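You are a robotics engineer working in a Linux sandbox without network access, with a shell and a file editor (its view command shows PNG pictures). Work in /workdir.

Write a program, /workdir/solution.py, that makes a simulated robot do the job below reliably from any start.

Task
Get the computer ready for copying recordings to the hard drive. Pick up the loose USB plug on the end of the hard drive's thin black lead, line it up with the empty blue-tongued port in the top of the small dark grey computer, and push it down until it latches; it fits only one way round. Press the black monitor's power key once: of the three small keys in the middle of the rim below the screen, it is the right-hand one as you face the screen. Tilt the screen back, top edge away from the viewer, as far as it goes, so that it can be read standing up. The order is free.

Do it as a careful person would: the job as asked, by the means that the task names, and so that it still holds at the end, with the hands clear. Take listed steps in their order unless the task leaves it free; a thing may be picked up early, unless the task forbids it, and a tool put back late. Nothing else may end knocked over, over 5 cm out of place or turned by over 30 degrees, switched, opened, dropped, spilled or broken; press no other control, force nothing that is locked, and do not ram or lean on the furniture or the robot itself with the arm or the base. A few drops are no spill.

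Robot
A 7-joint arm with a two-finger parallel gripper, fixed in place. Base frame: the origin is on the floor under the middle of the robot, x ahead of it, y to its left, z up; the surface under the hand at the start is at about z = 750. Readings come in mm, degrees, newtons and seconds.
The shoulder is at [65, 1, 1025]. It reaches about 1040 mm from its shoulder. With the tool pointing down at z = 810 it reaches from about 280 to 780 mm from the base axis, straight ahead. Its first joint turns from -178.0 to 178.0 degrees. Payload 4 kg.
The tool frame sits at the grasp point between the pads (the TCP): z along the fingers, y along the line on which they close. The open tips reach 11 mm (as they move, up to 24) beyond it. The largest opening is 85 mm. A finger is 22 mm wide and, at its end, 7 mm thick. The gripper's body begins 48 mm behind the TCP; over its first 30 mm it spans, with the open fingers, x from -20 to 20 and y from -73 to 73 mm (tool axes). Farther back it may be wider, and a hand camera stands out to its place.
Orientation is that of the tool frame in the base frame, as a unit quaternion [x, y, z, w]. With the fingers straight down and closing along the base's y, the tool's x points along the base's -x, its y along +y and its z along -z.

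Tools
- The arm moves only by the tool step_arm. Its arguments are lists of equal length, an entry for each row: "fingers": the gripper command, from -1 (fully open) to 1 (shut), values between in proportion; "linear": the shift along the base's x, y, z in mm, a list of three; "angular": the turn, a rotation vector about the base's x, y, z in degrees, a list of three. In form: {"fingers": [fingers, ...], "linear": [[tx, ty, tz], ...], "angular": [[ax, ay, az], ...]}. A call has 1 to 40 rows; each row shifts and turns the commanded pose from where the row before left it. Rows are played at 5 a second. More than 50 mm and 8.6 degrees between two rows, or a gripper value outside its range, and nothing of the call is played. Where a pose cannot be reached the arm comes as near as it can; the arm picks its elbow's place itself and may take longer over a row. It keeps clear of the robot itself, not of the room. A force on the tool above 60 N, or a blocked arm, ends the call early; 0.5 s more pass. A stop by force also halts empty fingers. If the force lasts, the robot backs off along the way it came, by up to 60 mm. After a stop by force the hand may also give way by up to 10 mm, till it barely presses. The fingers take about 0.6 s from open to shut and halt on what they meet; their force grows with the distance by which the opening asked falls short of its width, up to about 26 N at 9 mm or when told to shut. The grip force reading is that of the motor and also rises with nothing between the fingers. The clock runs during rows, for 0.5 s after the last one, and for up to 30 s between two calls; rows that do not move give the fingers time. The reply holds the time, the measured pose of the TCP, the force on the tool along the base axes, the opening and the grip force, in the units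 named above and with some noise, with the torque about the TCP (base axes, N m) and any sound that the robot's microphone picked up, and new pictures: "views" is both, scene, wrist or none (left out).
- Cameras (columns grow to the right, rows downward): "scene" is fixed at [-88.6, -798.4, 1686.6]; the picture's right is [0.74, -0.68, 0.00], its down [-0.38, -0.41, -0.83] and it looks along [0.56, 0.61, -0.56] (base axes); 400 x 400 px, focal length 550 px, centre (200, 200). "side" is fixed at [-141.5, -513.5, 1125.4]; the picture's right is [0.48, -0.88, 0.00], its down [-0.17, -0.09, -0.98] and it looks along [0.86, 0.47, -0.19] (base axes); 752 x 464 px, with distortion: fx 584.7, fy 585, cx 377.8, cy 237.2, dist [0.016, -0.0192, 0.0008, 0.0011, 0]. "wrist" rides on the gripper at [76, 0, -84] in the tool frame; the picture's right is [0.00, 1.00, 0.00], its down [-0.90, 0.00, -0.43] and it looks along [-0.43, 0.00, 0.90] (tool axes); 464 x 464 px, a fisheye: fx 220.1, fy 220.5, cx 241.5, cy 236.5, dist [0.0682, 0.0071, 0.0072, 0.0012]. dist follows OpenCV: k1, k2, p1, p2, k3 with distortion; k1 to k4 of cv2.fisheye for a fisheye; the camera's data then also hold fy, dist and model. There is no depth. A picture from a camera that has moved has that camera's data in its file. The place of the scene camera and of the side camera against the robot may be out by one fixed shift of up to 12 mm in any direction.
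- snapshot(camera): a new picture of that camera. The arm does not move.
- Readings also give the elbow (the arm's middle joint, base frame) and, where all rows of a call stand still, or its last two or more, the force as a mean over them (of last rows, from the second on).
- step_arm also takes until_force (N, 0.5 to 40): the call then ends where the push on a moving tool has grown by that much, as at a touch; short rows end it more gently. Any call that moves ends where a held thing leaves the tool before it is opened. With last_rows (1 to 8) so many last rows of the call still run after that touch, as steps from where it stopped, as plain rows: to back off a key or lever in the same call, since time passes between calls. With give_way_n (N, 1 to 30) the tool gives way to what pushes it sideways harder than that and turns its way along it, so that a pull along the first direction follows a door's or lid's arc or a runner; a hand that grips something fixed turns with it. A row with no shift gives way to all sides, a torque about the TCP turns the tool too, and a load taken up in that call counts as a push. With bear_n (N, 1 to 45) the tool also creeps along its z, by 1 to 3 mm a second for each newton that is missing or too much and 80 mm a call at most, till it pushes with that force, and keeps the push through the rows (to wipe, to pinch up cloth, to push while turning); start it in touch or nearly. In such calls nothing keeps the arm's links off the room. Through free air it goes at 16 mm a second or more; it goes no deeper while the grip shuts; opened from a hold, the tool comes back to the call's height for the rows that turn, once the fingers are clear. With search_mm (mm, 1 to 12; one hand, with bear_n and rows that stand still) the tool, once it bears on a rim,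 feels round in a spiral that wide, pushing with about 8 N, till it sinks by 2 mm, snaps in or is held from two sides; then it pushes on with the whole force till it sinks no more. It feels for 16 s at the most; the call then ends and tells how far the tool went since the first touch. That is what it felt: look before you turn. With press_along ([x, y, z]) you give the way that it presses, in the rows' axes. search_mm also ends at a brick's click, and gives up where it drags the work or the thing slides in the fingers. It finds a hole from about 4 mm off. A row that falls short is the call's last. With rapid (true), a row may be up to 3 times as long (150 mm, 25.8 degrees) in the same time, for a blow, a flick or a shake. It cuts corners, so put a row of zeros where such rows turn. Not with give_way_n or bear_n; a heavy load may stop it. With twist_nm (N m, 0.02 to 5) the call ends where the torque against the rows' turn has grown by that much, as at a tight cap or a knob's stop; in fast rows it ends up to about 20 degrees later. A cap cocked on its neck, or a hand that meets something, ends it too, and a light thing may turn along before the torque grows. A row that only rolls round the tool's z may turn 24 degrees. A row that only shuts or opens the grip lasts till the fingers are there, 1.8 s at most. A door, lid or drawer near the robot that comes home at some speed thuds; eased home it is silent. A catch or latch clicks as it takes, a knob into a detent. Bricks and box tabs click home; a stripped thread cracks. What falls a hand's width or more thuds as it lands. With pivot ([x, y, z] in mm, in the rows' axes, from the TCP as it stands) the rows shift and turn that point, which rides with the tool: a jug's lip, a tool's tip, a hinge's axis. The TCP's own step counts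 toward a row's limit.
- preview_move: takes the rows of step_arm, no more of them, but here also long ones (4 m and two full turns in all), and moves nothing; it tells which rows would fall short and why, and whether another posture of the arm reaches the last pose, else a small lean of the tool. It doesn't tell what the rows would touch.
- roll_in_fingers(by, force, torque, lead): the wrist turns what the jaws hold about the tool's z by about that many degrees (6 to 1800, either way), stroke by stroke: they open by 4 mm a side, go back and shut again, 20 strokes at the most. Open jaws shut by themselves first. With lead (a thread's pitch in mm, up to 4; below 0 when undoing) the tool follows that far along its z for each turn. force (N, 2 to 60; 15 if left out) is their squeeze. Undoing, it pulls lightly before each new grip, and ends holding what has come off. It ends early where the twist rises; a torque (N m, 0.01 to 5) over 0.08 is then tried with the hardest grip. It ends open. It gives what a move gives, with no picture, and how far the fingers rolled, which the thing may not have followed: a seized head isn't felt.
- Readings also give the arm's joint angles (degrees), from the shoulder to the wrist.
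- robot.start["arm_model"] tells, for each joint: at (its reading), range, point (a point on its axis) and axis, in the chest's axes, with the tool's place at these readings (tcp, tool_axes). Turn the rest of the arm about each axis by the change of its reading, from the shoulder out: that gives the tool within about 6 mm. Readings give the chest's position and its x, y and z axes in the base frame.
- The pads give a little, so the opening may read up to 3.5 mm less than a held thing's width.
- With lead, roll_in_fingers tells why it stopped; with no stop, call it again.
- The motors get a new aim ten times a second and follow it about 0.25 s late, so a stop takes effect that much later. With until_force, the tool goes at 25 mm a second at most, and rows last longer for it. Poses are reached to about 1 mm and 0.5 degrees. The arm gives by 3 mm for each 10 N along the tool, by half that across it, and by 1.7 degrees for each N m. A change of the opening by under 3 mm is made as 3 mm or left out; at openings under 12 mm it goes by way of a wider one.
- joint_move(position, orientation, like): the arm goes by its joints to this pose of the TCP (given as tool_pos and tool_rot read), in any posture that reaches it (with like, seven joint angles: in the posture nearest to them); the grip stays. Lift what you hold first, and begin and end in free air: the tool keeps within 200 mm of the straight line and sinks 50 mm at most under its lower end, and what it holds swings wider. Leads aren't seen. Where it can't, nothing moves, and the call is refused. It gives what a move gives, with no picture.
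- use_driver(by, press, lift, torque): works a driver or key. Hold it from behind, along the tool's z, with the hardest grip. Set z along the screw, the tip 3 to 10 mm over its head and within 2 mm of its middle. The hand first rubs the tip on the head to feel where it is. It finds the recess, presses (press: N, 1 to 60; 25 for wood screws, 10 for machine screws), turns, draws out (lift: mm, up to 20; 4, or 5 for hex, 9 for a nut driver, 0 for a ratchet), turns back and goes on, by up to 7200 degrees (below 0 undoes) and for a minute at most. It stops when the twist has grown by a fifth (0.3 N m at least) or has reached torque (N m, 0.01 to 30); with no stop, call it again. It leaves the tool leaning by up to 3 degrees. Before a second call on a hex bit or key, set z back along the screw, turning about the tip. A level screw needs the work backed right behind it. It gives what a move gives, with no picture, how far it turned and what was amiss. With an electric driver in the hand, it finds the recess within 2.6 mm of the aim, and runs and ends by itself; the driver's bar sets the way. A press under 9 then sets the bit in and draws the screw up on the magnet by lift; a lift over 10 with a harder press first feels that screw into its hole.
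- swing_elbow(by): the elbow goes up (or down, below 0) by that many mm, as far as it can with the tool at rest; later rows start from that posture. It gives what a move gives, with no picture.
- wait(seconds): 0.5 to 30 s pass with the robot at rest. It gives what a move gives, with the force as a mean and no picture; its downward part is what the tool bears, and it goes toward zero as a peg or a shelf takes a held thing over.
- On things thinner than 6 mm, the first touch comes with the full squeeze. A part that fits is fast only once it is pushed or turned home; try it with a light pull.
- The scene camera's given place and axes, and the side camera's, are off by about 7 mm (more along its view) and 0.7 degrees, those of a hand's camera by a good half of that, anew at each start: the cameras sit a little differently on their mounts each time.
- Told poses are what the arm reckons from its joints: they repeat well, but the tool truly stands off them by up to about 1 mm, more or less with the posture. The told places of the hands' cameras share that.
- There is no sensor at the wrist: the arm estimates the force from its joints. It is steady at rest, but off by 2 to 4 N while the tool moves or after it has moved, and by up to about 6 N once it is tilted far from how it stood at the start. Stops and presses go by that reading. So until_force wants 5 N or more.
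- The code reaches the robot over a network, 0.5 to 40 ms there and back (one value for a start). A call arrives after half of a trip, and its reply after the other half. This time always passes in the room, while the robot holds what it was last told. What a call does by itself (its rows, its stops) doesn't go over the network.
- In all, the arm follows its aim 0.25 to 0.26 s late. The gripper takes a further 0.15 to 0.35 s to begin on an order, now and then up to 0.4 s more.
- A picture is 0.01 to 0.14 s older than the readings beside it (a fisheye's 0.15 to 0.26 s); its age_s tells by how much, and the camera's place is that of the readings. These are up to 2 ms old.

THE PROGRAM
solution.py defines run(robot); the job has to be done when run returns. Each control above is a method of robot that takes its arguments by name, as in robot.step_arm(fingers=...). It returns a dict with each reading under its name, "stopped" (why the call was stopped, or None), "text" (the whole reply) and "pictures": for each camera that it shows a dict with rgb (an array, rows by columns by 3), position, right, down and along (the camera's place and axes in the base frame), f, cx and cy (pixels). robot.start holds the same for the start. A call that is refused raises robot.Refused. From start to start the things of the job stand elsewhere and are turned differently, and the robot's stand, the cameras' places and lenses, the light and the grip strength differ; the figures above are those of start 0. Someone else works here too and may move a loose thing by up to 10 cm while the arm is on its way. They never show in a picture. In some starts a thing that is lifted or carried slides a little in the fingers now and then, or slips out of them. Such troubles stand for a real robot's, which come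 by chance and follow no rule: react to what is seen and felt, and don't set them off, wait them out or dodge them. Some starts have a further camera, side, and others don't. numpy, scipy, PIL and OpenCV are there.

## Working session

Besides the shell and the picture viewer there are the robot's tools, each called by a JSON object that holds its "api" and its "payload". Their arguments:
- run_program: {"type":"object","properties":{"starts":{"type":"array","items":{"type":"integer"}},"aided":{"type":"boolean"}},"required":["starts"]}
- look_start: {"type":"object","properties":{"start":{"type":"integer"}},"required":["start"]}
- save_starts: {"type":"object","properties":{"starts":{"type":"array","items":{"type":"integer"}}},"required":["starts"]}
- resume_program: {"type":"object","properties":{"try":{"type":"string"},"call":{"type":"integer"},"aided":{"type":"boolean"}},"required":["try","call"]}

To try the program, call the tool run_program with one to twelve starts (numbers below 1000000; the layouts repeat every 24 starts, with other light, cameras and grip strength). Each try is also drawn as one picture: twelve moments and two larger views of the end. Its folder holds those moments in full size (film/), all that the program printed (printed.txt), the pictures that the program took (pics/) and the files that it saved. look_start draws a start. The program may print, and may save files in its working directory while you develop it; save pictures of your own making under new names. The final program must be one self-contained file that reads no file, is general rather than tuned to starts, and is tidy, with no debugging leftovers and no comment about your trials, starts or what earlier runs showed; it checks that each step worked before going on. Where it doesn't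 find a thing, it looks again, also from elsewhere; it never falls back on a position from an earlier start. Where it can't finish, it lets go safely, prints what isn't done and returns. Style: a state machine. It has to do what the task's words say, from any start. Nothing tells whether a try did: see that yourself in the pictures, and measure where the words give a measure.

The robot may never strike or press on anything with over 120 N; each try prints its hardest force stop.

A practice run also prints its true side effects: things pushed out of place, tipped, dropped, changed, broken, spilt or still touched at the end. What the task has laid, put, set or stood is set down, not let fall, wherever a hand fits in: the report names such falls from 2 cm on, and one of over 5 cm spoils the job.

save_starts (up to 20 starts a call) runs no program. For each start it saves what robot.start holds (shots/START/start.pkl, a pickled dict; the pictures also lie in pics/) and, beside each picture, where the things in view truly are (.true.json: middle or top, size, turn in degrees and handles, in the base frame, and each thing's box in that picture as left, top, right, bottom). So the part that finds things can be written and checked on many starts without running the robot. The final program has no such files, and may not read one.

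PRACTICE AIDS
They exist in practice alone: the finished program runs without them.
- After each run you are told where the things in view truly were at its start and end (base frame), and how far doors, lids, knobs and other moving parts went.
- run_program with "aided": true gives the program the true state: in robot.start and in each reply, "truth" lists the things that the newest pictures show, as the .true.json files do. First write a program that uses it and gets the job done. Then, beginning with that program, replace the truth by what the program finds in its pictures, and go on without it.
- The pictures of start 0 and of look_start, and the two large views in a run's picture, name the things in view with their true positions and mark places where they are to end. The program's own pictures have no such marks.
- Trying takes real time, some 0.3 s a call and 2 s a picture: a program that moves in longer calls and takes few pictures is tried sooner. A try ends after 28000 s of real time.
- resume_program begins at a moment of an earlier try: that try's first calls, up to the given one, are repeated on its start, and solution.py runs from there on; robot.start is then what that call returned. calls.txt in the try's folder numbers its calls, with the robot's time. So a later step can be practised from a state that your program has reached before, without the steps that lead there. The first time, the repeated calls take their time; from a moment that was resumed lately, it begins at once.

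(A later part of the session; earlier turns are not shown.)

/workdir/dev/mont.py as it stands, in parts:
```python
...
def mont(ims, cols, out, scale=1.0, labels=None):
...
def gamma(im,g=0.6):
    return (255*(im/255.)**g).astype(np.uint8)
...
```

View /workdir/view/scene0.png

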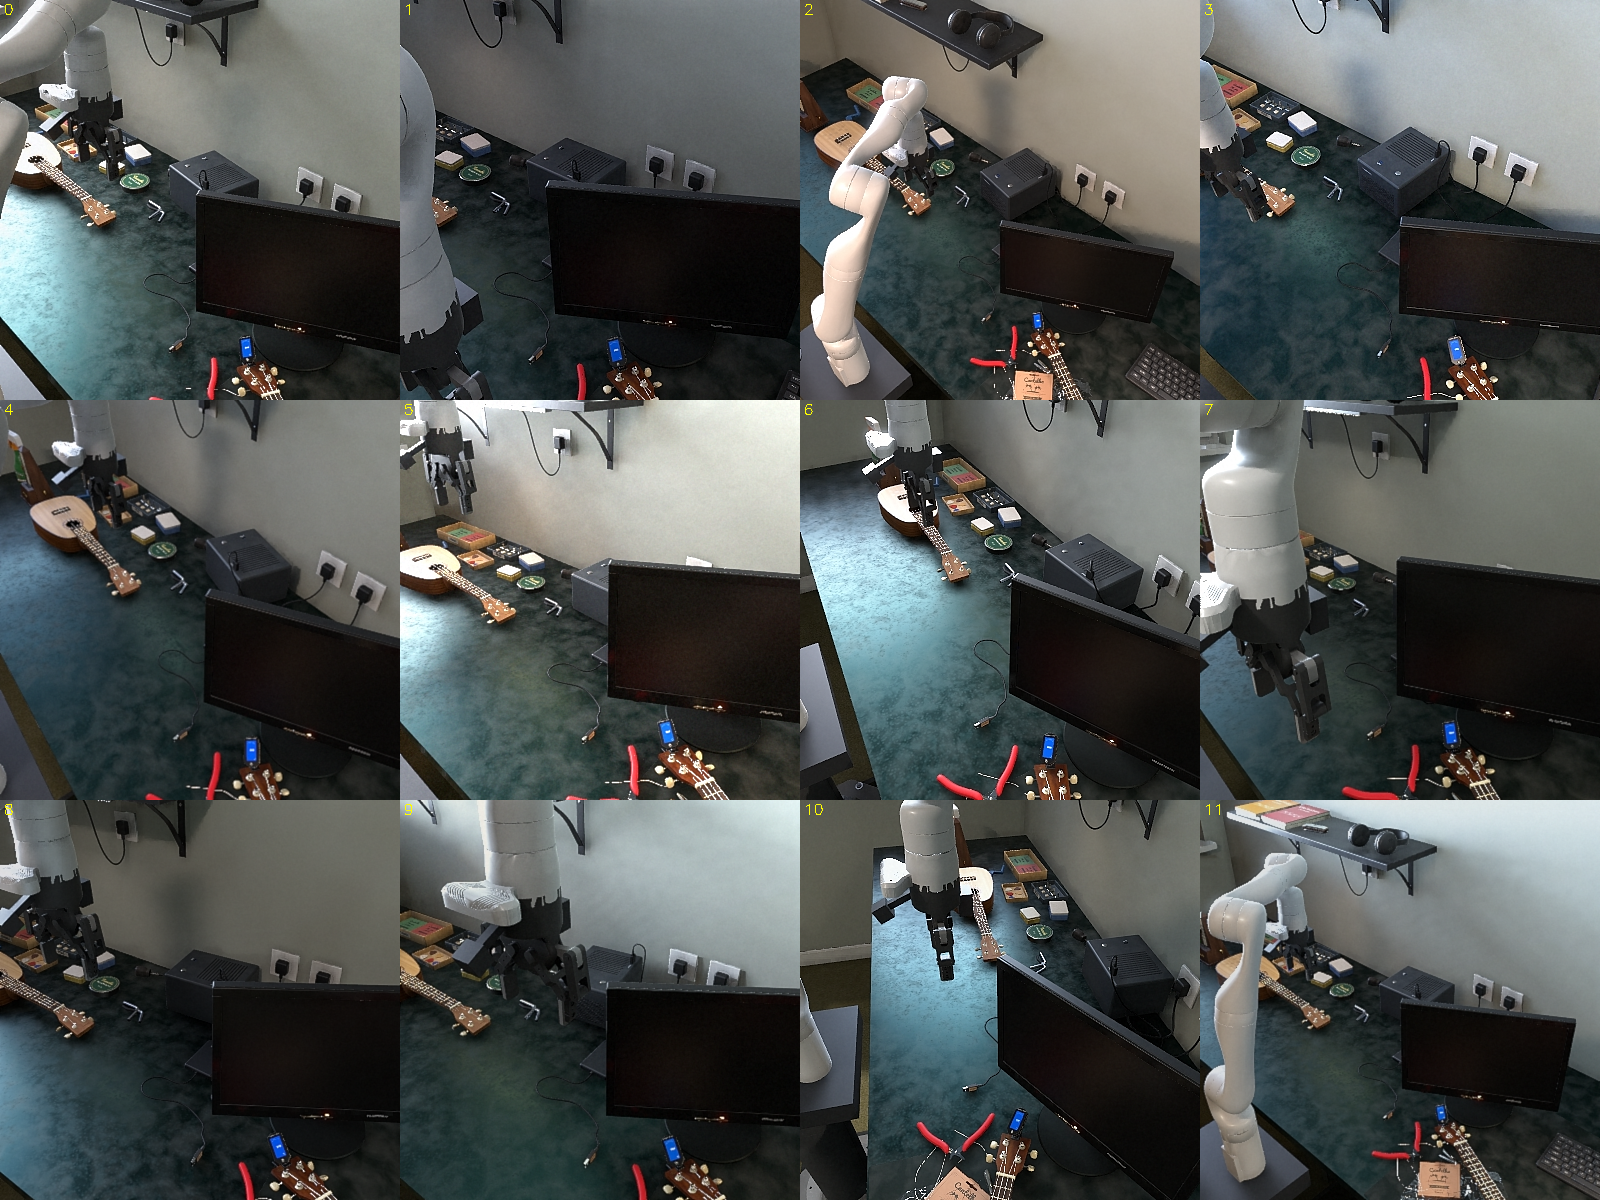

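View /workdir/view/wrist0.png

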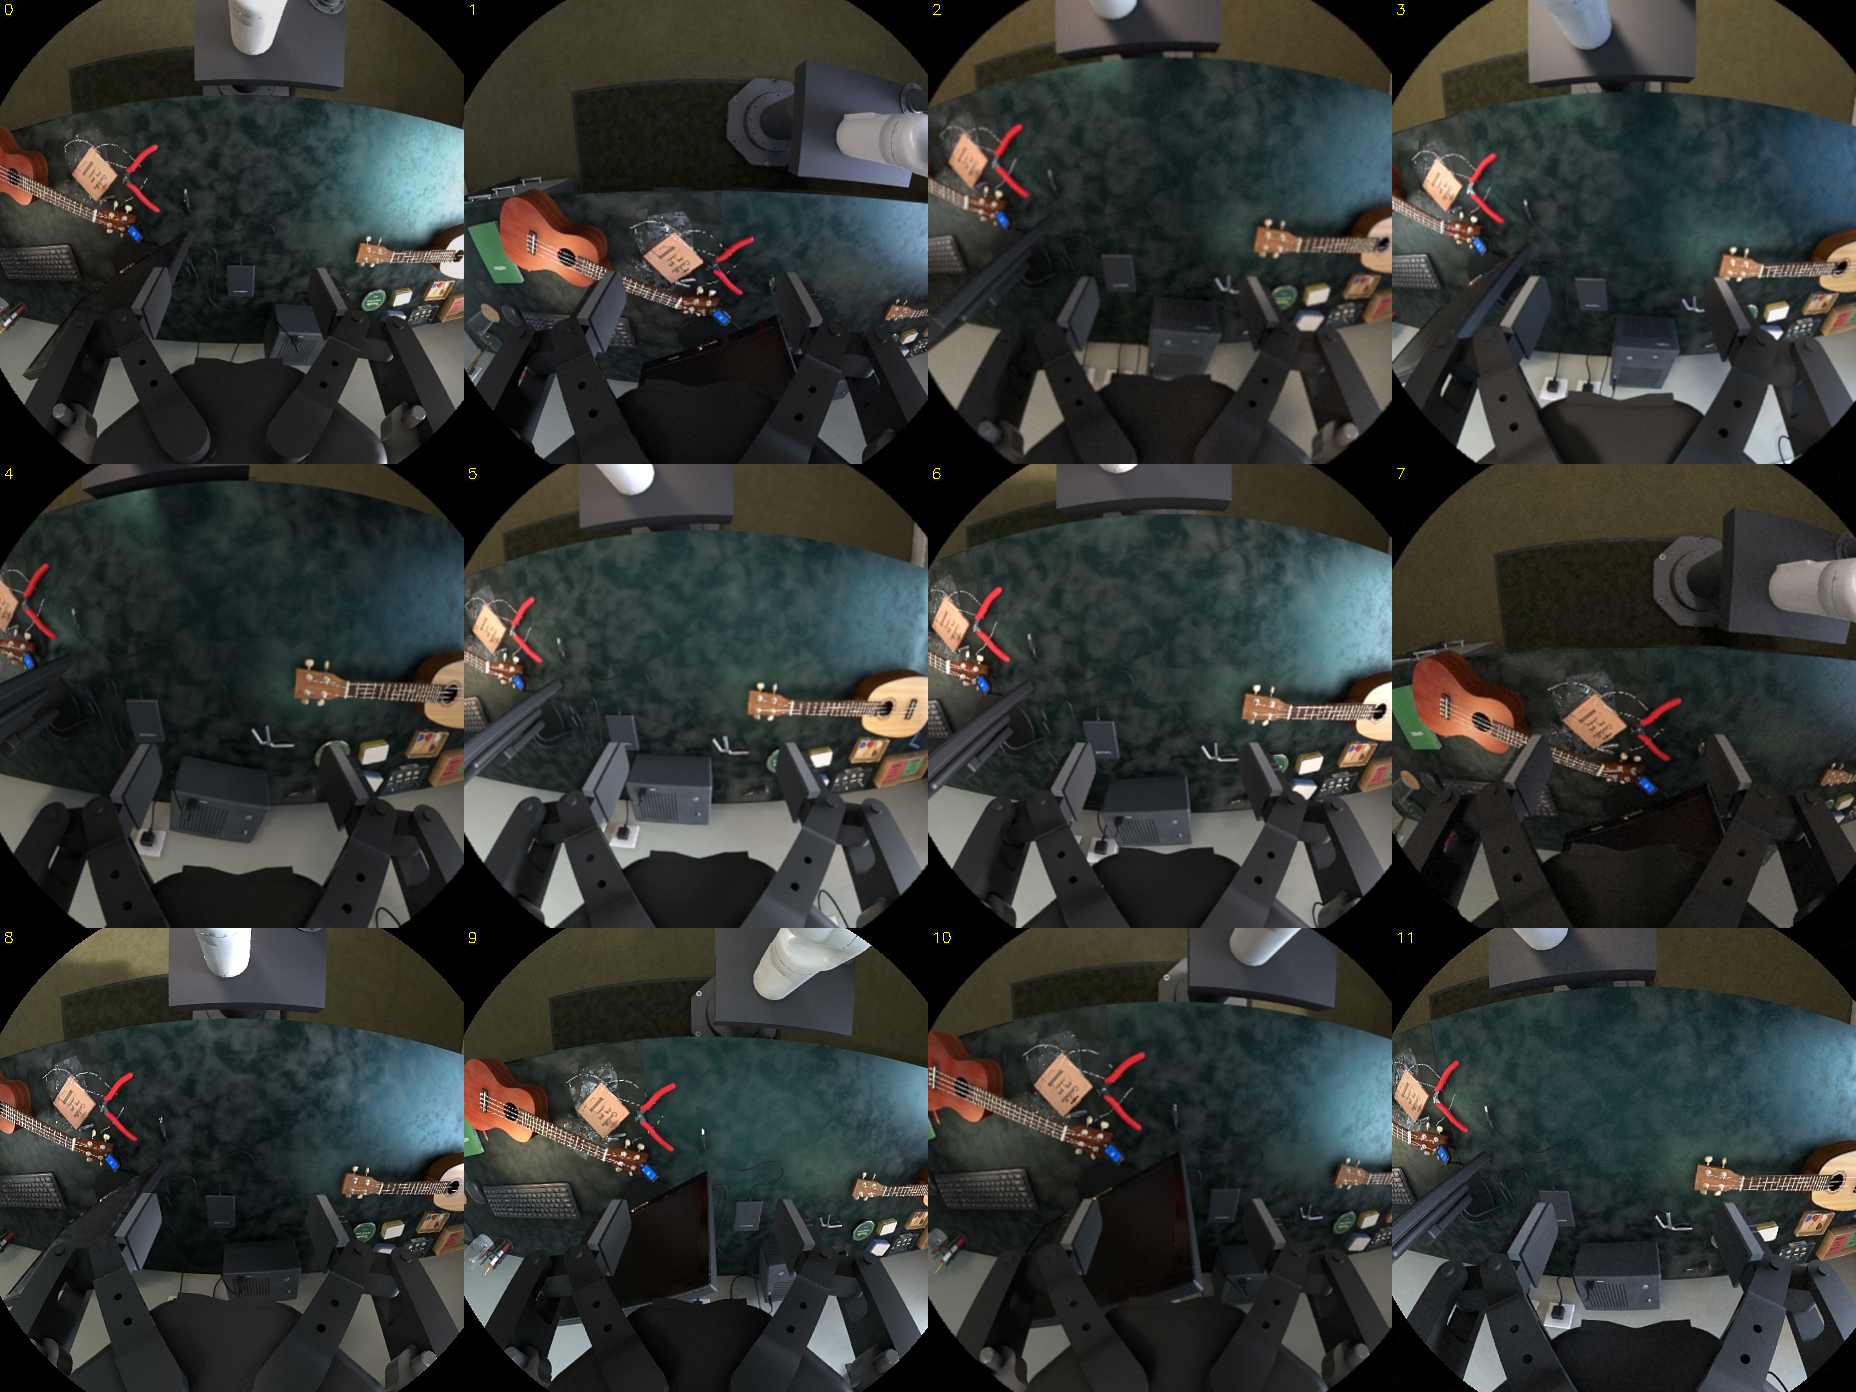

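View /workdir/view/wrist1.png

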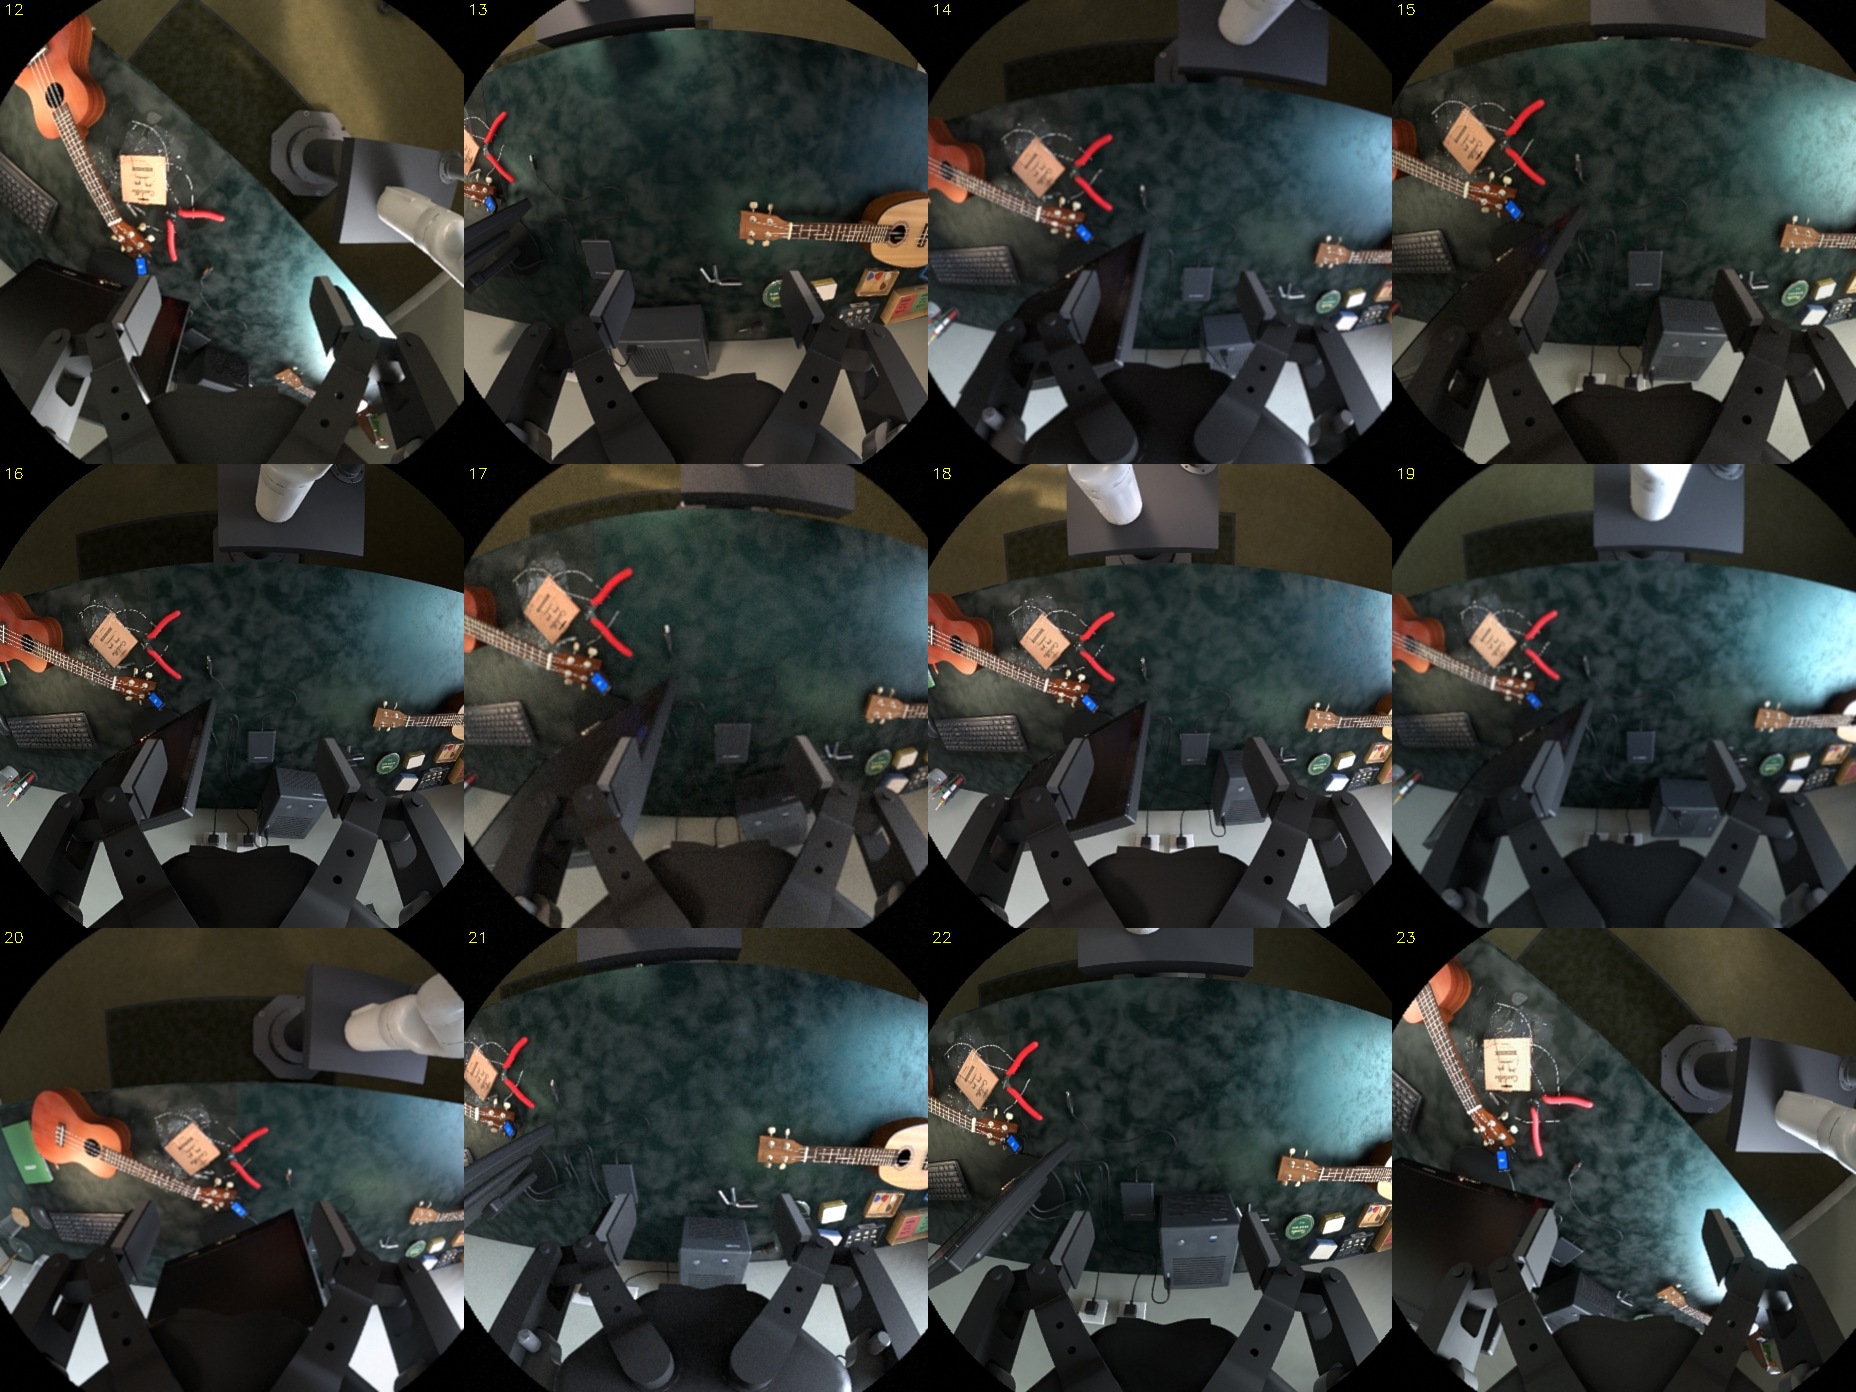

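View /workdir/view/side1.png

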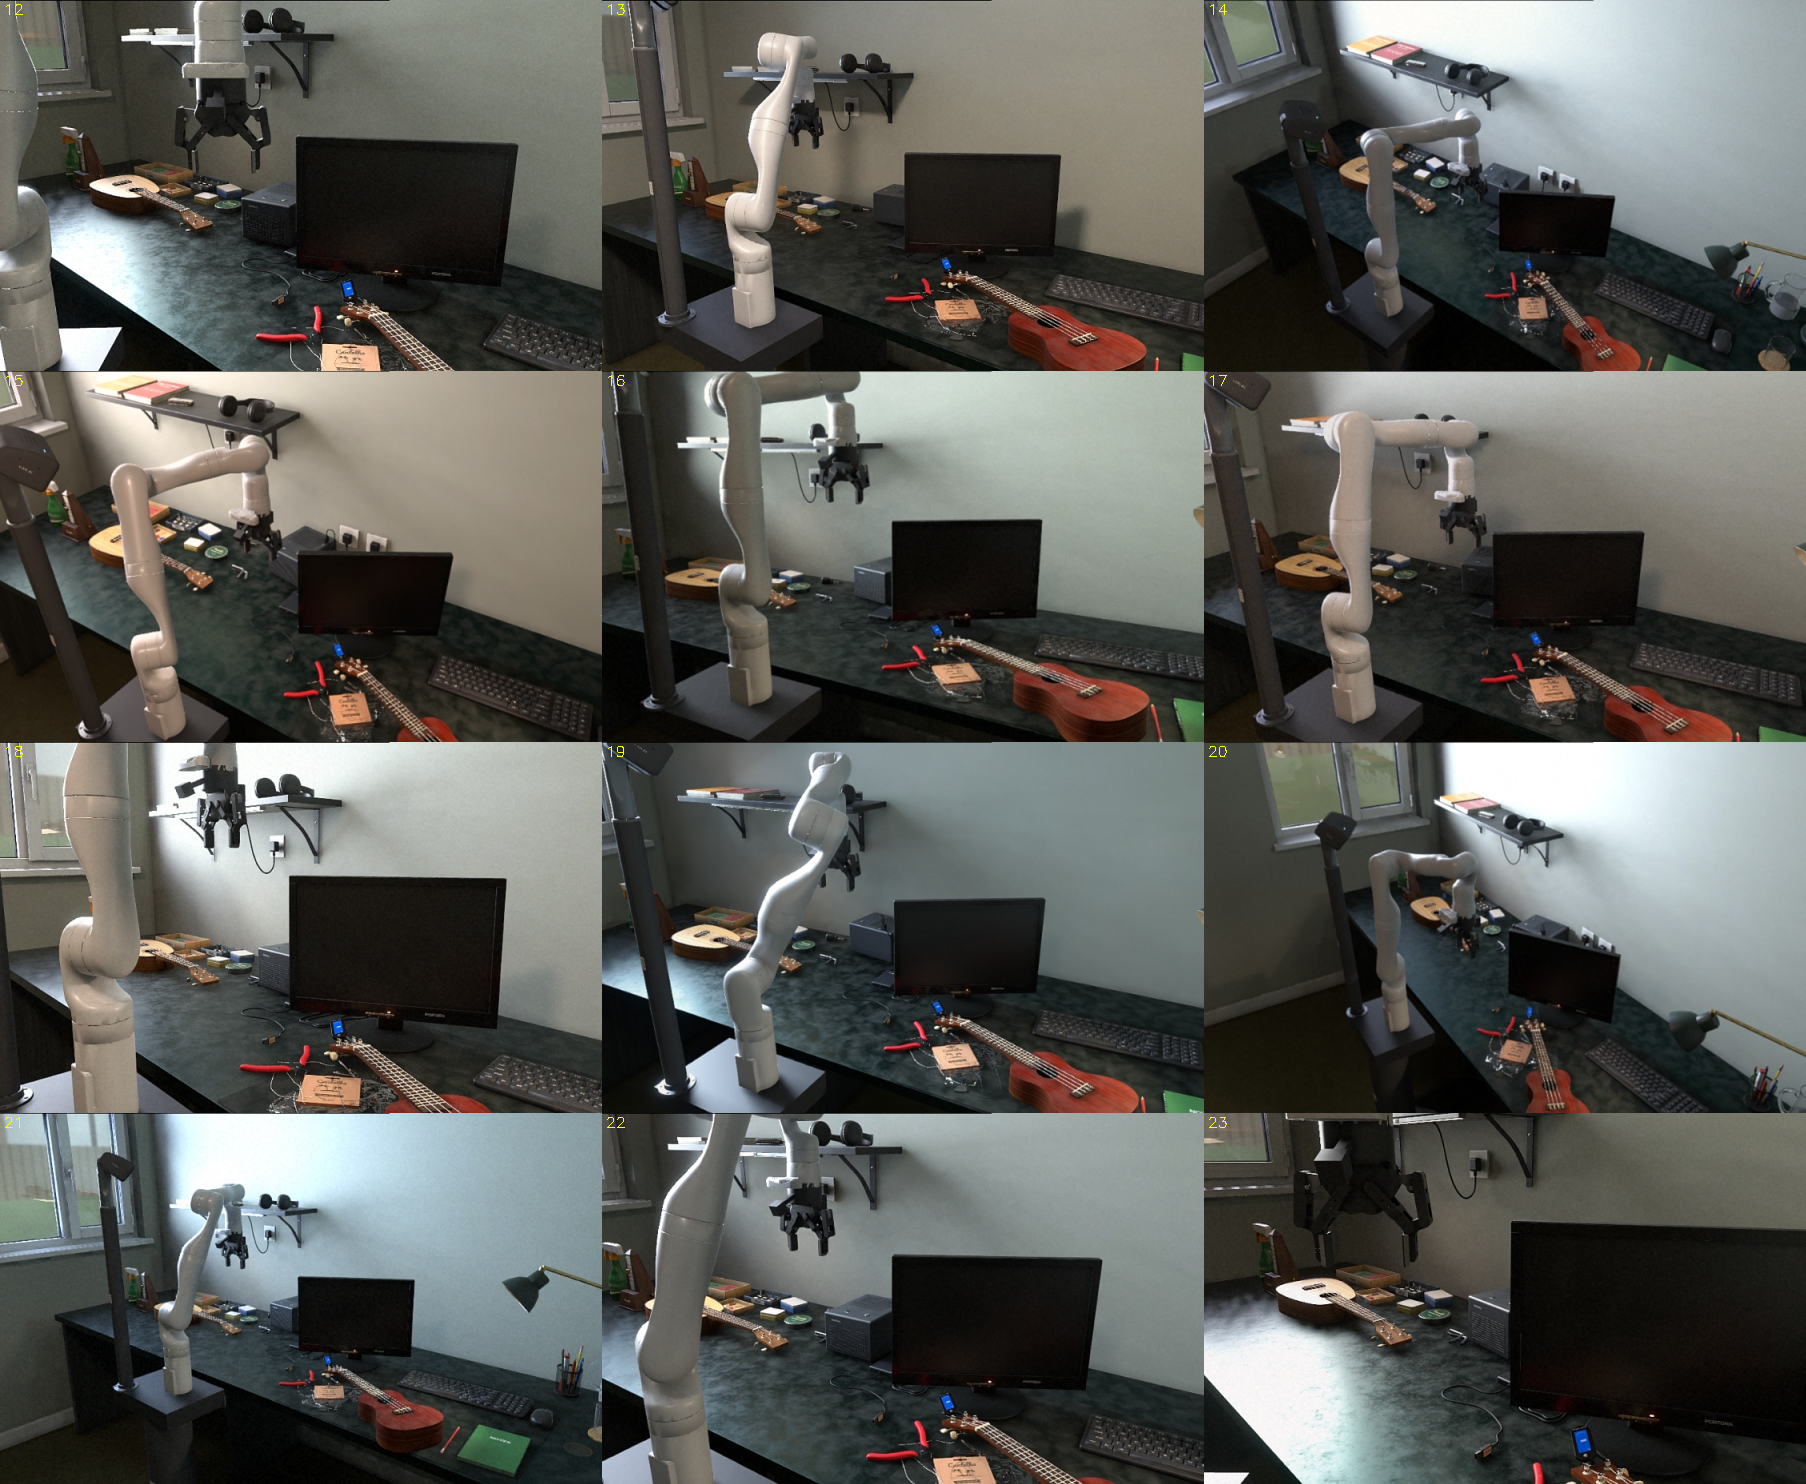

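```bash
cd /workdir; cat > dev/geo.py <<'E'
import numpy as np, cv2, json, pickle, glob
from scipy.spatial.transform import Rotation as Rot
class Cam:
    def __init__(s,p):
        s.p=p; s.pos=np.array(p['position'],float)
        R=np.array([p['right'],p['down'],p['along']],float).T
        u,_,vt=np.linalg.svd(R); s.R=u@vt
        s.fx=p['f']; s.fy=p.get('fy',p['f']); s.cx=p['cx']; s.cy=p['cy']
        s.dist=np.array(p.get('dist',[0,0,0,0,0]),float); s.model=p.get('model','pin'); s.rgb=p.get('rgb')
    def proj(s,P):
        Q=(np.asarray(P,float)-s.pos)@s.R
        x,y,z=Q[...,0],Q[...,1],Q[...,2]
        if s.model=='fisheye':
            r=np.hypot(x,y)+1e-12; th=np.arctan2(r,z); k=s.dist; t2=th*th
            d=th*(1+t2*(k[0]+t2*(k[1]+t2*(k[2]+t2*k[3]))))
            a,b=x/r*d,y/r*d
        else:
            a,b=x/z,y/z; k=s.dist; r2=a*a+b*b
            m=1+r2*(k[0]+r2*(k[1]+r2*k[4]))
            a,b=a*m+2*k[2]*a*b+k[3]*(r2+2*a*a), b*m+k[2]*(r2+2*b*b)+2*k[3]*a*b
        return np.stack([s.cx+s.fx*a,s.cy+s.fy*b],-1)
    def ray(s,uv):
        uv=np.asarray(uv,float); a=(uv[...,0]-s.cx)/s.fx; b=(uv[...,1]-s.cy)/s.fy; k=s.dist
        if s.model=='fisheye':
            d=np.hypot(a,b)+1e-12; th=d.copy()
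            for _ in range(12):
                t2=th*th; th=th-(th*(1+t2*(k[0]+t2*(k[1]+t2*(k[2]+t2*k[3]))))-d)/(1+t2*(3*k[0]+t2*(5*k[1]+t2*(7*k[2]+9*t2*k[3]))))
            v=np.stack([a/d*np.sin(th),b/d*np.sin(th),np.cos(th)],-1)
        else:
            x,y=a,b
            for _ in range(8):
                r2=x*x+y*y; m=1+r2*(k[0]+r2*(k[1]+r2*k[4]))
                x,y=(a-2*k[2]*x*y-k[3]*(r2+2*x*x))/m,(b-k[2]*(r2+2*y*y)-2*k[3]*x*y)/m
            v=np.stack([x,y,np.ones_like(x)],-1); v/=np.linalg.norm(v,axis=-1,keepdims=True)
        return v@s.R.T
    def hit(s,uv,p0,n):
        r=s.ray(uv); n=np.asarray(n,float); t=((np.asarray(p0,float)-s.pos)@n)/(r@n)
        return s.pos+r*t[...,None]
    def ortho(s,o,ex,ey,w,h,res,interp=cv2.INTER_CUBIC):
        u=(np.arange(int(w/res))+0.5)*res-w/2; v=(np.arange(int(h/res))+0.5)*res-h/2
        P=np.asarray(o,float)+u[None,:,None]*np.asarray(ex,float)+v[:,None,None]*np.asarray(ey,float)
        m=s.proj(P).astype(np.float32)
        return cv2.remap(s.rgb,m[...,0],m[...,1],interp)
def loadpic(path):
    p=json.load(open(path.replace('.png','.json'))); p['rgb']=cv2.imread(path)[...,::-1].copy(); return Cam(p)
def start(s): return pickle.load(open(f'/workdir/shots/{s}/start.pkl','rb'))
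def truth(s):
    th={}
    for f in glob.glob(f'/workdir/shots/{s}/pics/*.true.json'):
        for t in json.load(open(f))['things']: th[t['name']]=t
    return th
E
cat > dev/t1.py <<'E'
import sys; sys.path.insert(0,'dev')
from geo import *; from mont import *
d=start(0); c=Cam(d['pictures']['side'])
n=np.array([0.86,0.51,0]); n/=np.linalg.norm(n); r=np.array([n[1],-n[0],0]); o=np.array([621,-348,820.])
for uv in [(366,129),(721,129),(712,365),(366,365)]:
    P=c.hit(uv,o,n); print(P.round(),(P-o)@r)
ims=[]
for s in [0,18]:
    d=start(s); c=Cam(d['pictures']['side']); o=np.array(truth(s)['monitor power key']['centre'])
    ims.append(gamma(c.ortho(o+[0,0,130],r,[0,0,-1],600,400,0.8))[...,::-1])
for s in [17,10]:
    d=start(s); c=Cam(d['pictures']['wrist'])
    ims.append(gamma(c.ortho([550,-100,755],[0,-1,0],[-1,0,0],600,400,0.8))[...,::-1])
mont(ims,2,'view/a.png')
print({k:v for k,v in truth(10).items() if 'monitor' in k or 'lead' in k or 'tuner' in k})
print({k:v for k,v in truth(17).items() if 'monitor' in k or 'drive' in k})
print({k:v for k,v in truth(22).items() if 'video' in k})
for s in range(24): print(s,[(k,v['centre']) for k,v in truth(s).items() if 'drive' in k])
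E
python3 dev/t1.py
```

```text
[ 501. -146. 1117.] -235.16222067865309
[ 730. -532. 1116.] 214.1172106164548
[ 742. -553.  798.] 237.90175954130174
[ 500. -145.  804.] -236.38751620661688
{'monitor power key': {'name': 'monitor power key', 'centre': [621.0, -348.0, 820.0], 'moves': 'slides', 'axis': [0.86, 0.51, 0.0], 'now': -0.0, 'shut_open': [0.0, 1.0]}, 'monitor screen': {'name': 'monitor screen', 'centre': [636.0, -334.0, 962.0], 'moves': 'turns', 'axis': [0.51, -0.86, 0.0], 'pivot': [660.0, -320.0, 920.0], 'now': 0.0, 'shut_open': [-15.0, 4.0], 'box': [197, 154, 400, 400]}, 'tuner display': {'name': 'tuner display', 'centre': [516.0, -295.0, 800.0], 'moves': 'turns', 'axis': [0.11, 0.22, 0.97], 'pivot': [508.0, -314.0, 791.0], 'now': -0.0, 'shut_open': [-150.0, 150.0], 'box': [207, 308, 228, 337]}, 'monitor dimmer key': {'name': 'monitor dimmer key', 'centre': [599.0, -312.0, 820.0], 'moves': 'slides', 'axis': [0.86, 0.51, 0.0], 'now': -0.0, 'shut_open': [0.0, 1.0]}, 'clip tuner': {'name': 'clip tuner', 'centre': [513.0, -304.0, 774.0], 'size': [18.0, 44.0, 16.0], 'yaw': -26.0, 'tilt': 0, 'foot_top_z': [766.0, 782.0], 'box': [211, 334, 221, 341]}, 'monitor brighter key': {'name': 'monitor brighter key', 'centre': [610.0, -330.0, 820.0], 'moves': 'slides', 'axis': [0.86, 0.51, 0.0], 'now': -0.0, 'shut_open': [0.0, 1.0]}, 'hard drive lead': {'name': 'hard drive lead', 'centre': [540.0, -27.0, 753.0], 'corners': [[632.0, -25.0, 758.0], [546.0, 65.0, 752.0], [464.0, -157.0, 757.0], [464.0, -157.0, 757.0]], 'top_z': 758.0, 'box': [182, 217, 201, 286]}}
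{'hard drive plug': {'name': 'hard drive plug', 'centre': [442.0, -159.0, 757.0], 'size': [15.0, 8.0, 46.0], 'yaw': 33.0, 'tilt': 90, 'foot_top_z': [750.0, 765.0], 'box': [178, 341, 190, 363]}, 'monitor screen': {'name': 'monitor screen', 'centre': [636.0, -334.0, 962.0], 'moves': 'turns', 'axis': [0.51, -0.86, 0.0], 'pivot': [660.0, -320.0, 920.0], 'now': 0.0, 'shut_open': [-15.0, 4.0], 'box': [194, 158, 400, 308]}, 'hard drive lead': {'name': 'hard drive lead', 'centre': [540.0, -27.0, 753.0], 'corners': [[632.0, -25.0, 758.0], [546.0, 65.0, 752.0], [464.0, -157.0, 757.0], [464.0, -157.0, 757.0]], 'top_z': 758.0, 'box': [115, 270, 191, 342]}, 'external hard drive': {'name': 'external hard drive', 'centre': [690.0, -25.0, 758.0], 'size': [80.0, 116.0, 16.0], 'yaw': -90.0, 'tilt': 0, 'foot_top_z': [750.0, 766.0], 'box': [159, 235, 195, 275]}, 'monitor': {'name': 'monitor', 'centre': [660.0, -320.0, 844.0], 'size': [204.0, 204.0, 185.0], 'yaw': -59.0, 'tilt': 0, 'foot_top_z': [752.0, 937.0], 'box': [252, 301, 350, 345]}}
{'video plug': {'name': 'video plug', 'centre': [838.0, 53.0, 895.0], 'size': [10.0, 21.0, 47.0], 'yaw': -88.0, 'tilt': 0, 'foot_top_z': [871.0, 918.0], 'box': [210, 169, 216, 180]}}
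0 [('hard drive plug', [442.0, -159.0, 757.0])]
1 [('hard drive plug', [442.0, -159.0, 757.0])]
2 [('hard drive plug', [442.0, -159.0, 757.0]), ('hard drive lead', [540.0, -27.0, 753.0])]
3 [('hard drive plug', [442.0, -159.0, 757.0]), ('hard drive lead', [540.0, -27.0, 753.0])]
4 [('hard drive plug', [442.0, -159.0, 757.0]), ('hard drive lead', [540.0, -27.0, 753.0])]
5 [('hard drive plug', [442.0, -209.0, 757.0])]
6 [('hard drive plug', [442.0, -209.0, 757.0]), ('hard drive lead', [540.0, -77.0, 753.0])]
7 [('hard drive plug', [442.0, -159.0, 757.0])]
8 [('hard drive plug', [442.0, -159.0, 757.0])]
9 [('hard drive plug', [442.0, -159.0, 757.0])]
10 [('hard drive plug', [442.0, -159.0, 757.0]), ('hard drive lead', [540.0, -27.0, 753.0])]
11 [('hard drive plug', [442.0, -159.0, 757.0]), ('hard drive lead', [540.0, -27.0, 753.0])]
12 [('hard drive plug', [236.0, -460.0, 757.0])]
13 [('hard drive plug', [442.0, -159.0, 757.0])]
14 [('hard drive plug', [442.0, -209.0, 757.0]), ('hard drive lead', [540.0, -77.0, 753.0])]
15 [('hard drive plug', [442.0, -159.0, 757.0]), ('hard drive lead', [540.0, -27.0, 753.0]), ('external hard drive', [690.0, -25.0, 758.0])]
16 [('hard drive plug', [442.0, -159.0, 757.0])]
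17 [('hard drive plug', [442.0, -159.0, 757.0]), ('hard drive lead', [540.0, -27.0, 753.0]), ('external hard drive', [690.0, -25.0, 758.0])]
18 [('hard drive plug', [442.0, 41.0, 757.0])]
19 [('hard drive plug', [442.0, -159.0, 757.0])]
20 [('hard drive plug', [442.0, -159.0, 757.0])]
21 [('hard drive plug', [442.0, -209.0, 757.0]), ('hard drive lead', [540.0, -77.0, 753.0])]
22 [('hard drive plug', [442.0, -159.0, 757.0]), ('hard drive lead', [540.0, -27.0, 753.0]), ('external hard drive', [690.0, -25.0, 758.0])]
23 [('hard drive plug', [200.0, -495.0, 757.0])]
```

View /workdir/view/a.png

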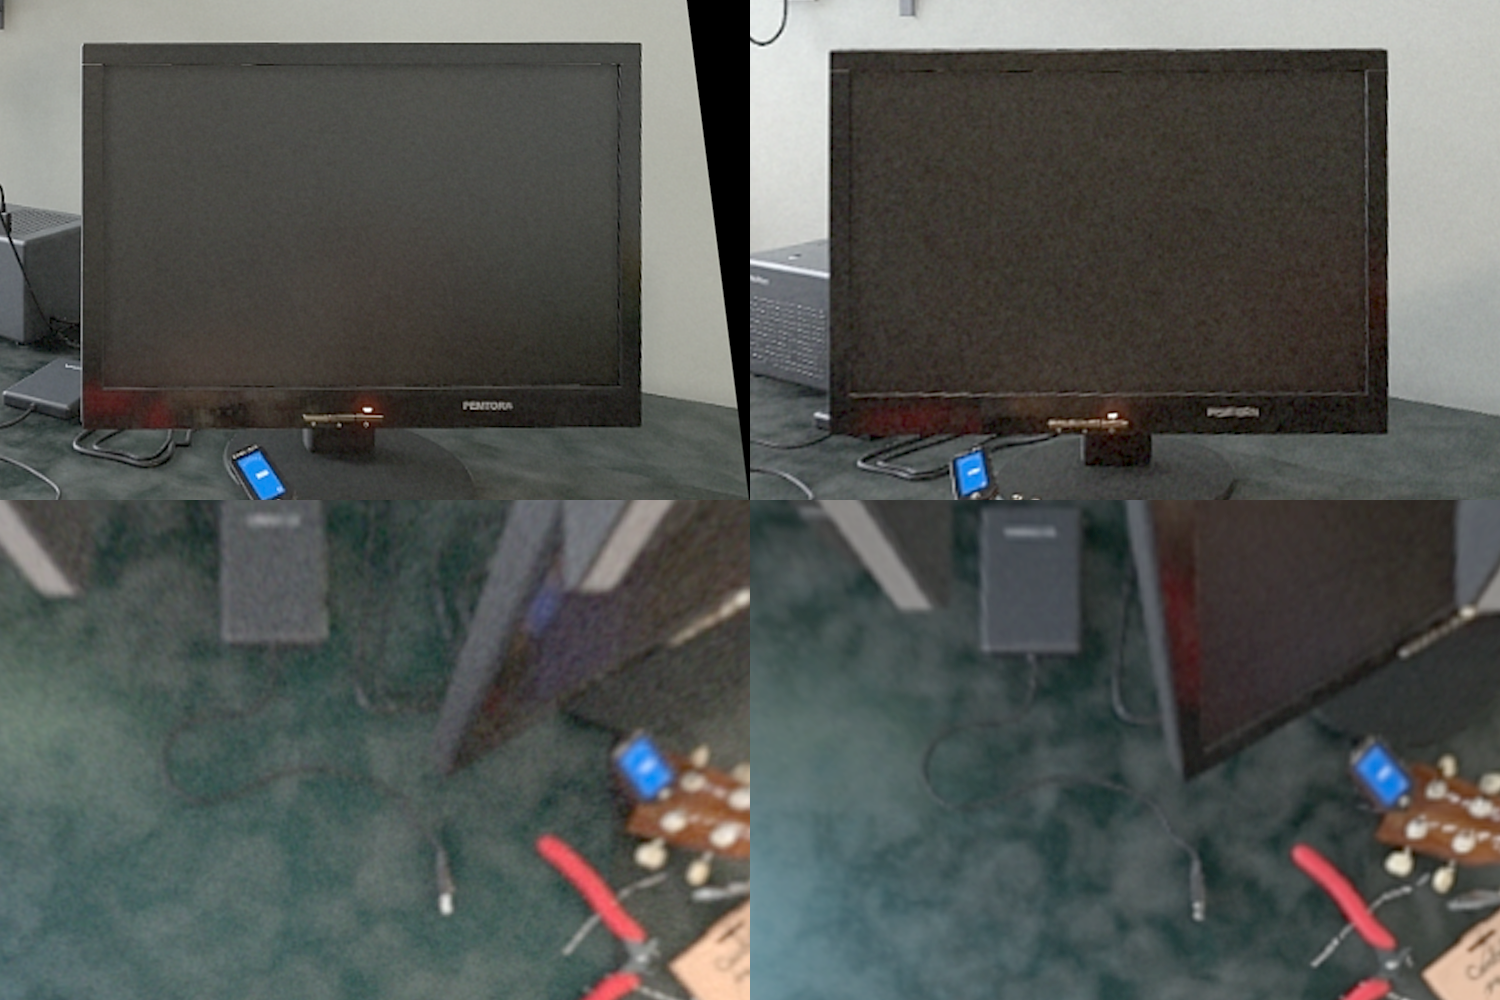

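```bash
cd /workdir; cat > dev/kin.py <<'E'
import numpy as np
from scipy.spatial.transform import Rotation as Rot
class Kin:
    def __init__(s,st):
        m=st['arm_model']; s.at=np.array(m['at']); s.rng=np.array(m['range']); c=np.array(st['chest position'])
        s.pt=np.array(m['point'])+c; s.ax=np.array(m['axis']); s.ax/=np.linalg.norm(s.ax,axis=1,keepdims=True)
        s.tcp=np.array(m['tcp'])+c; s.R0=np.array(m['tool_axes']).T
    def fk(s,q):
        R=np.eye(3); t=np.zeros(3); pts=[]; axs=[]
        for i in range(7):
            pts.append(R@s.pt[i]+t); axs.append(R@s.ax[i])
            Ri=Rot.from_rotvec(s.ax[i]*np.radians(q[i]-s.at[i])).as_matrix()
            t=t+R@(s.pt[i]-Ri@s.pt[i]); R=R@Ri
        return R@s.tcp+t,R@s.R0,np.array(pts),np.array(axs)
    def ik(s,p,R,q,it=100):
        q=np.array(q,float)
        for _ in range(it):
            p1,R1,pts,axs=s.fk(q)
            e=np.r_[(p-p1)/300,Rot.from_matrix(R@R1.T).as_rotvec()]
            if np.linalg.norm(e)<1e-4: break
            J=np.vstack([np.cross(axs,p1-pts).T/300,axs.T])
            dq=J.T@np.linalg.solve(J@J.T+1e-3*np.eye(6),e)
            dq*=min(1,0.3/np.abs(dq).max())
            q=np.clip(q+np.degrees(dq),s.rng[:,0],s.rng[:,1])
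        return q,np.linalg.norm(e[:3])*300,np.degrees(np.linalg.norm(e[3:]))
E
python3 - <<'E'
import sys; sys.path.insert(0,'/workdir/dev')
from geo import *; from kin import *
for s in range(24):
    d=start(s); print(s,d['joint angles'],d['elbow'],d['tool_rot'])
k=Kin(start(0))
print(k.fk(start(3)['joint angles'])[:2], start(3)['tool_pos'])
print(k.fk([0,0,0,0,0,0,0]))
E
cat > dev/lib.py <<'E'
import numpy as np
from scipy.spatial.transform import Rotation as Rot
def unit(v):
    v=np.asarray(v,float); return v/np.linalg.norm(v)
def frame(z,x):
    z=unit(z); x=np.asarray(x,float); x=unit(x-z*(x@z)); return np.array([x,np.cross(z,x),z]).T
def rot(ax,deg): return Rot.from_rotvec(unit(ax)*np.radians(deg)).as_matrix()
class Arm:
    def __init__(s,robot,grip=-1):
        s.r=robot; s.last=robot.start; s.grip=grip; s.n=0
    @property
    def p(s): return np.array(s.last['tool_pos'],float)
    @property
    def R(s): return Rot.from_quat(s.last['tool_rot']).as_matrix()
    def log(s,tag=''):
        l=s.last; print(tag,'t',l['time'],l['tool_pos'],'F',l['contact_force'],'T',l['ft_torque'],'o',l['opening'],l['finger_force'],'q',l['joint angles'],'el',l['elbow'],l['stopped'] or '')
    def go(s,p=None,R=None,mm=40,deg=7,views='none',tag='',hold=0,**kw):
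        p=s.p if p is None else np.asarray(p,float); R=s.R if R is None else R
        d=p-s.p; w=np.degrees(Rot.from_matrix(R@s.R.T).as_rotvec())
        n=int(max(1,np.ceil(np.linalg.norm(d)/mm),np.ceil(np.linalg.norm(w)/deg)))
        rows=[(d/n,w/n)]*n+[(np.zeros(3),np.zeros(3))]*hold
        while rows:
            k,rows=rows[:40],rows[40:]
            a=dict(kw)
            if not rows and views!='none': a['views']=views
            s.last=s.r.step_arm(fingers=[s.grip]*len(k),linear=[x[0].tolist() for x in k],angular=[x[1].tolist() for x in k],**a)
            if s.last['stopped']: break
        s.log(tag); print('    err',(s.p-p).round(1),np.degrees(Rot.from_matrix(s.R@R.T).as_rotvec()).round(1))
        return s.last
    def snap(s,cam='wrist'):
        return s.r.snapshot(camera=cam)
E
cat > solution.py <<'E'
import sys; sys.path.insert(0,'/workdir/dev')
from lib import *
def run(robot):
    a=Arm(robot)
    T={t['name']:t for t in robot.start['truth']}
    print(T.keys())
    D=frame([0,0,-1],[-1,0,0])
    pl=np.array(T['hard drive plug']['centre']); c=np.array(T['small computer']['centre'])
    a.go([380,0,1200],D)
    a.go([380,-60,950],D)
    r=a.go(pl+[-10,0,110],D,views='wrist',hold=2); print(r['text']); print(r['truth'])
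    a.go(pl+[-10,0,40],D,views='wrist',hold=2)
    a.snap('side')
    a.go([380,-60,950],D)
    # computer, camera under the hand
    a.go([600,c[1],1050],frame([0.5,0,-1],[-1,0,0]),views='wrist',hold=2)
    a.go([c[0]-40,c[1],1000],frame([0.6,0,-1],[-1,0,0]),views='wrist',hold=2)
    a.go([600,c[1],1050],frame([1,0,-1],[-1,0,0]))
    z=a.R[:,2]; R0=a.R
    a.go(None,rot(z,90)@R0,views='wrist',hold=2)
    a.go(None,rot(z,178)@R0,views='wrist',hold=2)
    r=a.go([c[0],c[1]+30,960],frame([1,0.1,-1],[1,0,0]),views='wrist',hold=2); print(r['truth'])
    a.go([c[0]-10,c[1]+50,925],frame([1,0.1,-1],[1,0,0]),views='wrist',hold=2)
    a.snap('side')
E
```

```text
0 [105.3, -27.9, 68.9, 81.8, 27.1, 106.9, 149.5] [119.8, -182.1, 1399.1] [0.001, 1.0, 0.001, 0.001]
1 [-73.2, 5.5, 0.1, 85.1, 0.0, 89.5, -106.7] [66.0, -39.9, 1444.1] [0.0, 1.0, 0.0, 0.0]
2 [-24.7, 20.7, -60.5, 75.5, 17.9, 93.7, 147.1] [187.1, -67.8, 1419.9] [0.001, 1.0, 0.0, 0.001]
3 [119.3, -23.6, 73.4, 89.8, 22.7, 96.7, 135.4] [148.0, -136.9, 1413.0] [0.001, 1.0, 0.001, 0.0]
4 [7.0, 27.9, -31.9, 62.0, 14.4, 93.6, 145.2] [253.1, 16.8, 1397.8] [0.0, 1.0, 0.0, 0.0]
5 [-8.1, 17.5, -45.6, 68.0, 12.5, 99.3, 146.0] [180.0, -24.8, 1427.1] [0.001, 1.0, 0.001, -0.001]
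6 [-30.0, 22.9, -66.1, 78.8, 20.9, 91.5, 146.1] [192.9, -86.9, 1414.9] [0.001, 1.0, -0.001, -0.001]
7 [-69.2, 5.2, 0.3, 91.4, -0.1, 83.4, -110.5] [69.0, -38.1, 1444.0] [0.0, 1.0, 0.001, 0.001]
8 [110.4, -24.2, 71.7, 84.4, 23.4, 102.3, 144.9] [126.9, -153.0, 1411.1] [0.002, 1.0, 0.002, 0.001]
9 [-0.4, 1.3, 30.2, 78.5, -0.6, 100.5, -149.4] [73.1, -6.0, 1444.9] [-0.001, 1.0, 0.0, -0.001]
10 [-1.8, 10.6, 31.3, 76.8, -5.5, 94.1, -147.7] [141.0, -8.9, 1438.0] [0.0, 1.0, 0.0, 0.0]
11 [0.4, 15.3, -34.3, 77.4, 8.6, 89.9, 146.2] [167.8, -6.0, 1431.9] [0.0, 1.0, -0.001, 0.001]
12 [-98.1, 9.1, 1.3, 81.9, -0.2, 89.0, -80.6] [45.1, -65.0, 1440.0] [0.0, 1.0, 0.0, 0.0]
13 [17.6, 26.3, -21.2, 61.5, 9.3, 93.7, 144.0] [236.9, 50.0, 1402.9] [-0.001, 1.0, 0.0, 0.0]
14 [6.6, 7.8, 36.6, 80.8, -4.6, 92.9, -150.5] [120.8, 0.1, 1440.9] [0.0, 1.0, 0.0, 0.0]
15 [46.7, 32.3, 95.0, 82.0, -32.7, 99.4, -136.7] [227.1, 159.1, 1376.8] [0.0, 1.0, 0.0, 0.0]
16 [4.4, 0.7, 19.7, 78.3, -0.3, 101.0, -164.7] [67.9, -5.1, 1445.1] [0.0, 1.0, 0.0, 0.0]
17 [15.2, 13.0, 35.6, 84.1, -7.6, 85.4, -159.8] [156.1, 18.9, 1434.0] [0.0, 1.0, 0.0, 0.0]
18 [17.4, 1.2, -0.8, 78.7, 0.0, 100.0, 161.7] [70.1, -2.1, 1445.2] [0.001, 1.0, 0.0, 0.0]
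19 [103.7, -29.2, 67.8, 81.2, 28.5, 108.4, 151.0] [115.9, -191.9, 1395.0] [0.0, 1.0, 0.0, 0.0]
20 [-36.5, 4.0, 25.5, 76.3, -1.8, 100.1, -118.3] [82.0, -24.0, 1444.0] [0.0, 1.0, 0.0, 0.0]
21 [-5.0, 23.3, -39.1, 66.9, 14.3, 94.4, 149.5] [222.1, -21.1, 1412.8] [0.0, 1.0, 0.001, -0.001]
22 [-27.6, 16.9, -48.4, 78.4, 12.6, 90.2, 160.5] [160.9, -60.9, 1428.9] [0.0, 1.0, 0.0, 0.0]
23 [-88.1, 7.8, 1.7, 87.5, -0.2, 84.6, -90.1] [56.8, -56.8, 1442.0] [-0.001, 1.0, -0.001, 0.0]
(array([ 366.62239529,   86.3485833 , 1142.95275005]), array([[-1.00000080e+00,  1.68268956e-03,  2.18448115e-04],
       [ 1.77938636e-03,  1.00000149e+00,  9.93389261e-04],
       [-2.19979965e-04,  9.91515168e-04, -1.00000318e+00]])) [366.7, 86.2, 1142.7]
(array([6.00291789e+01, 1.52795990e+00, 2.06967272e+03]), array([[-1.00000238e+00,  1.42416204e-04,  4.62343615e-05],
       [-2.38893875e-04, -1.00000339e+00,  3.52749557e-05],
       [ 4.95427151e-05,  3.75083520e-05,  1.00000370e+00]]), array([[ 6.01000000e+01,  1.00000000e-01,  8.96600000e+02],
       [ 6.00754209e+01, -5.28510871e+00,  1.02500000e+03],
       [ 6.00921267e+01, -1.16608487e+01,  1.23538035e+03],
       [ 6.00823485e+01, -5.20782824e+00,  1.44575634e+03],
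       [ 6.00687201e+01,  1.10865170e+00,  1.65419789e+03],
       [ 6.00498888e+01,  1.35677434e+00,  1.76017147e+03],
       [ 6.00497979e+01,  1.51051669e+00,  1.92767226e+03]]), array([[ 0.00000000e+00,  0.00000000e+00,  1.00000000e+00],
       [-1.22660143e-04,  9.99999992e-01,  0.00000000e+00],
       [ 2.17286177e-05, -5.54760711e-05, -9.99999998e-01],
       [-2.63510729e-05,  9.99999996e-01, -8.80587575e-05],
       [-2.58744590e-06, -6.73776653e-05, -9.99999998e-01],
       [-1.33717497e-04,  9.99999990e-01, -4.60682980e-05],
       [-4.62341905e-05, -3.52748252e-05, -9.99999998e-01]]))
```

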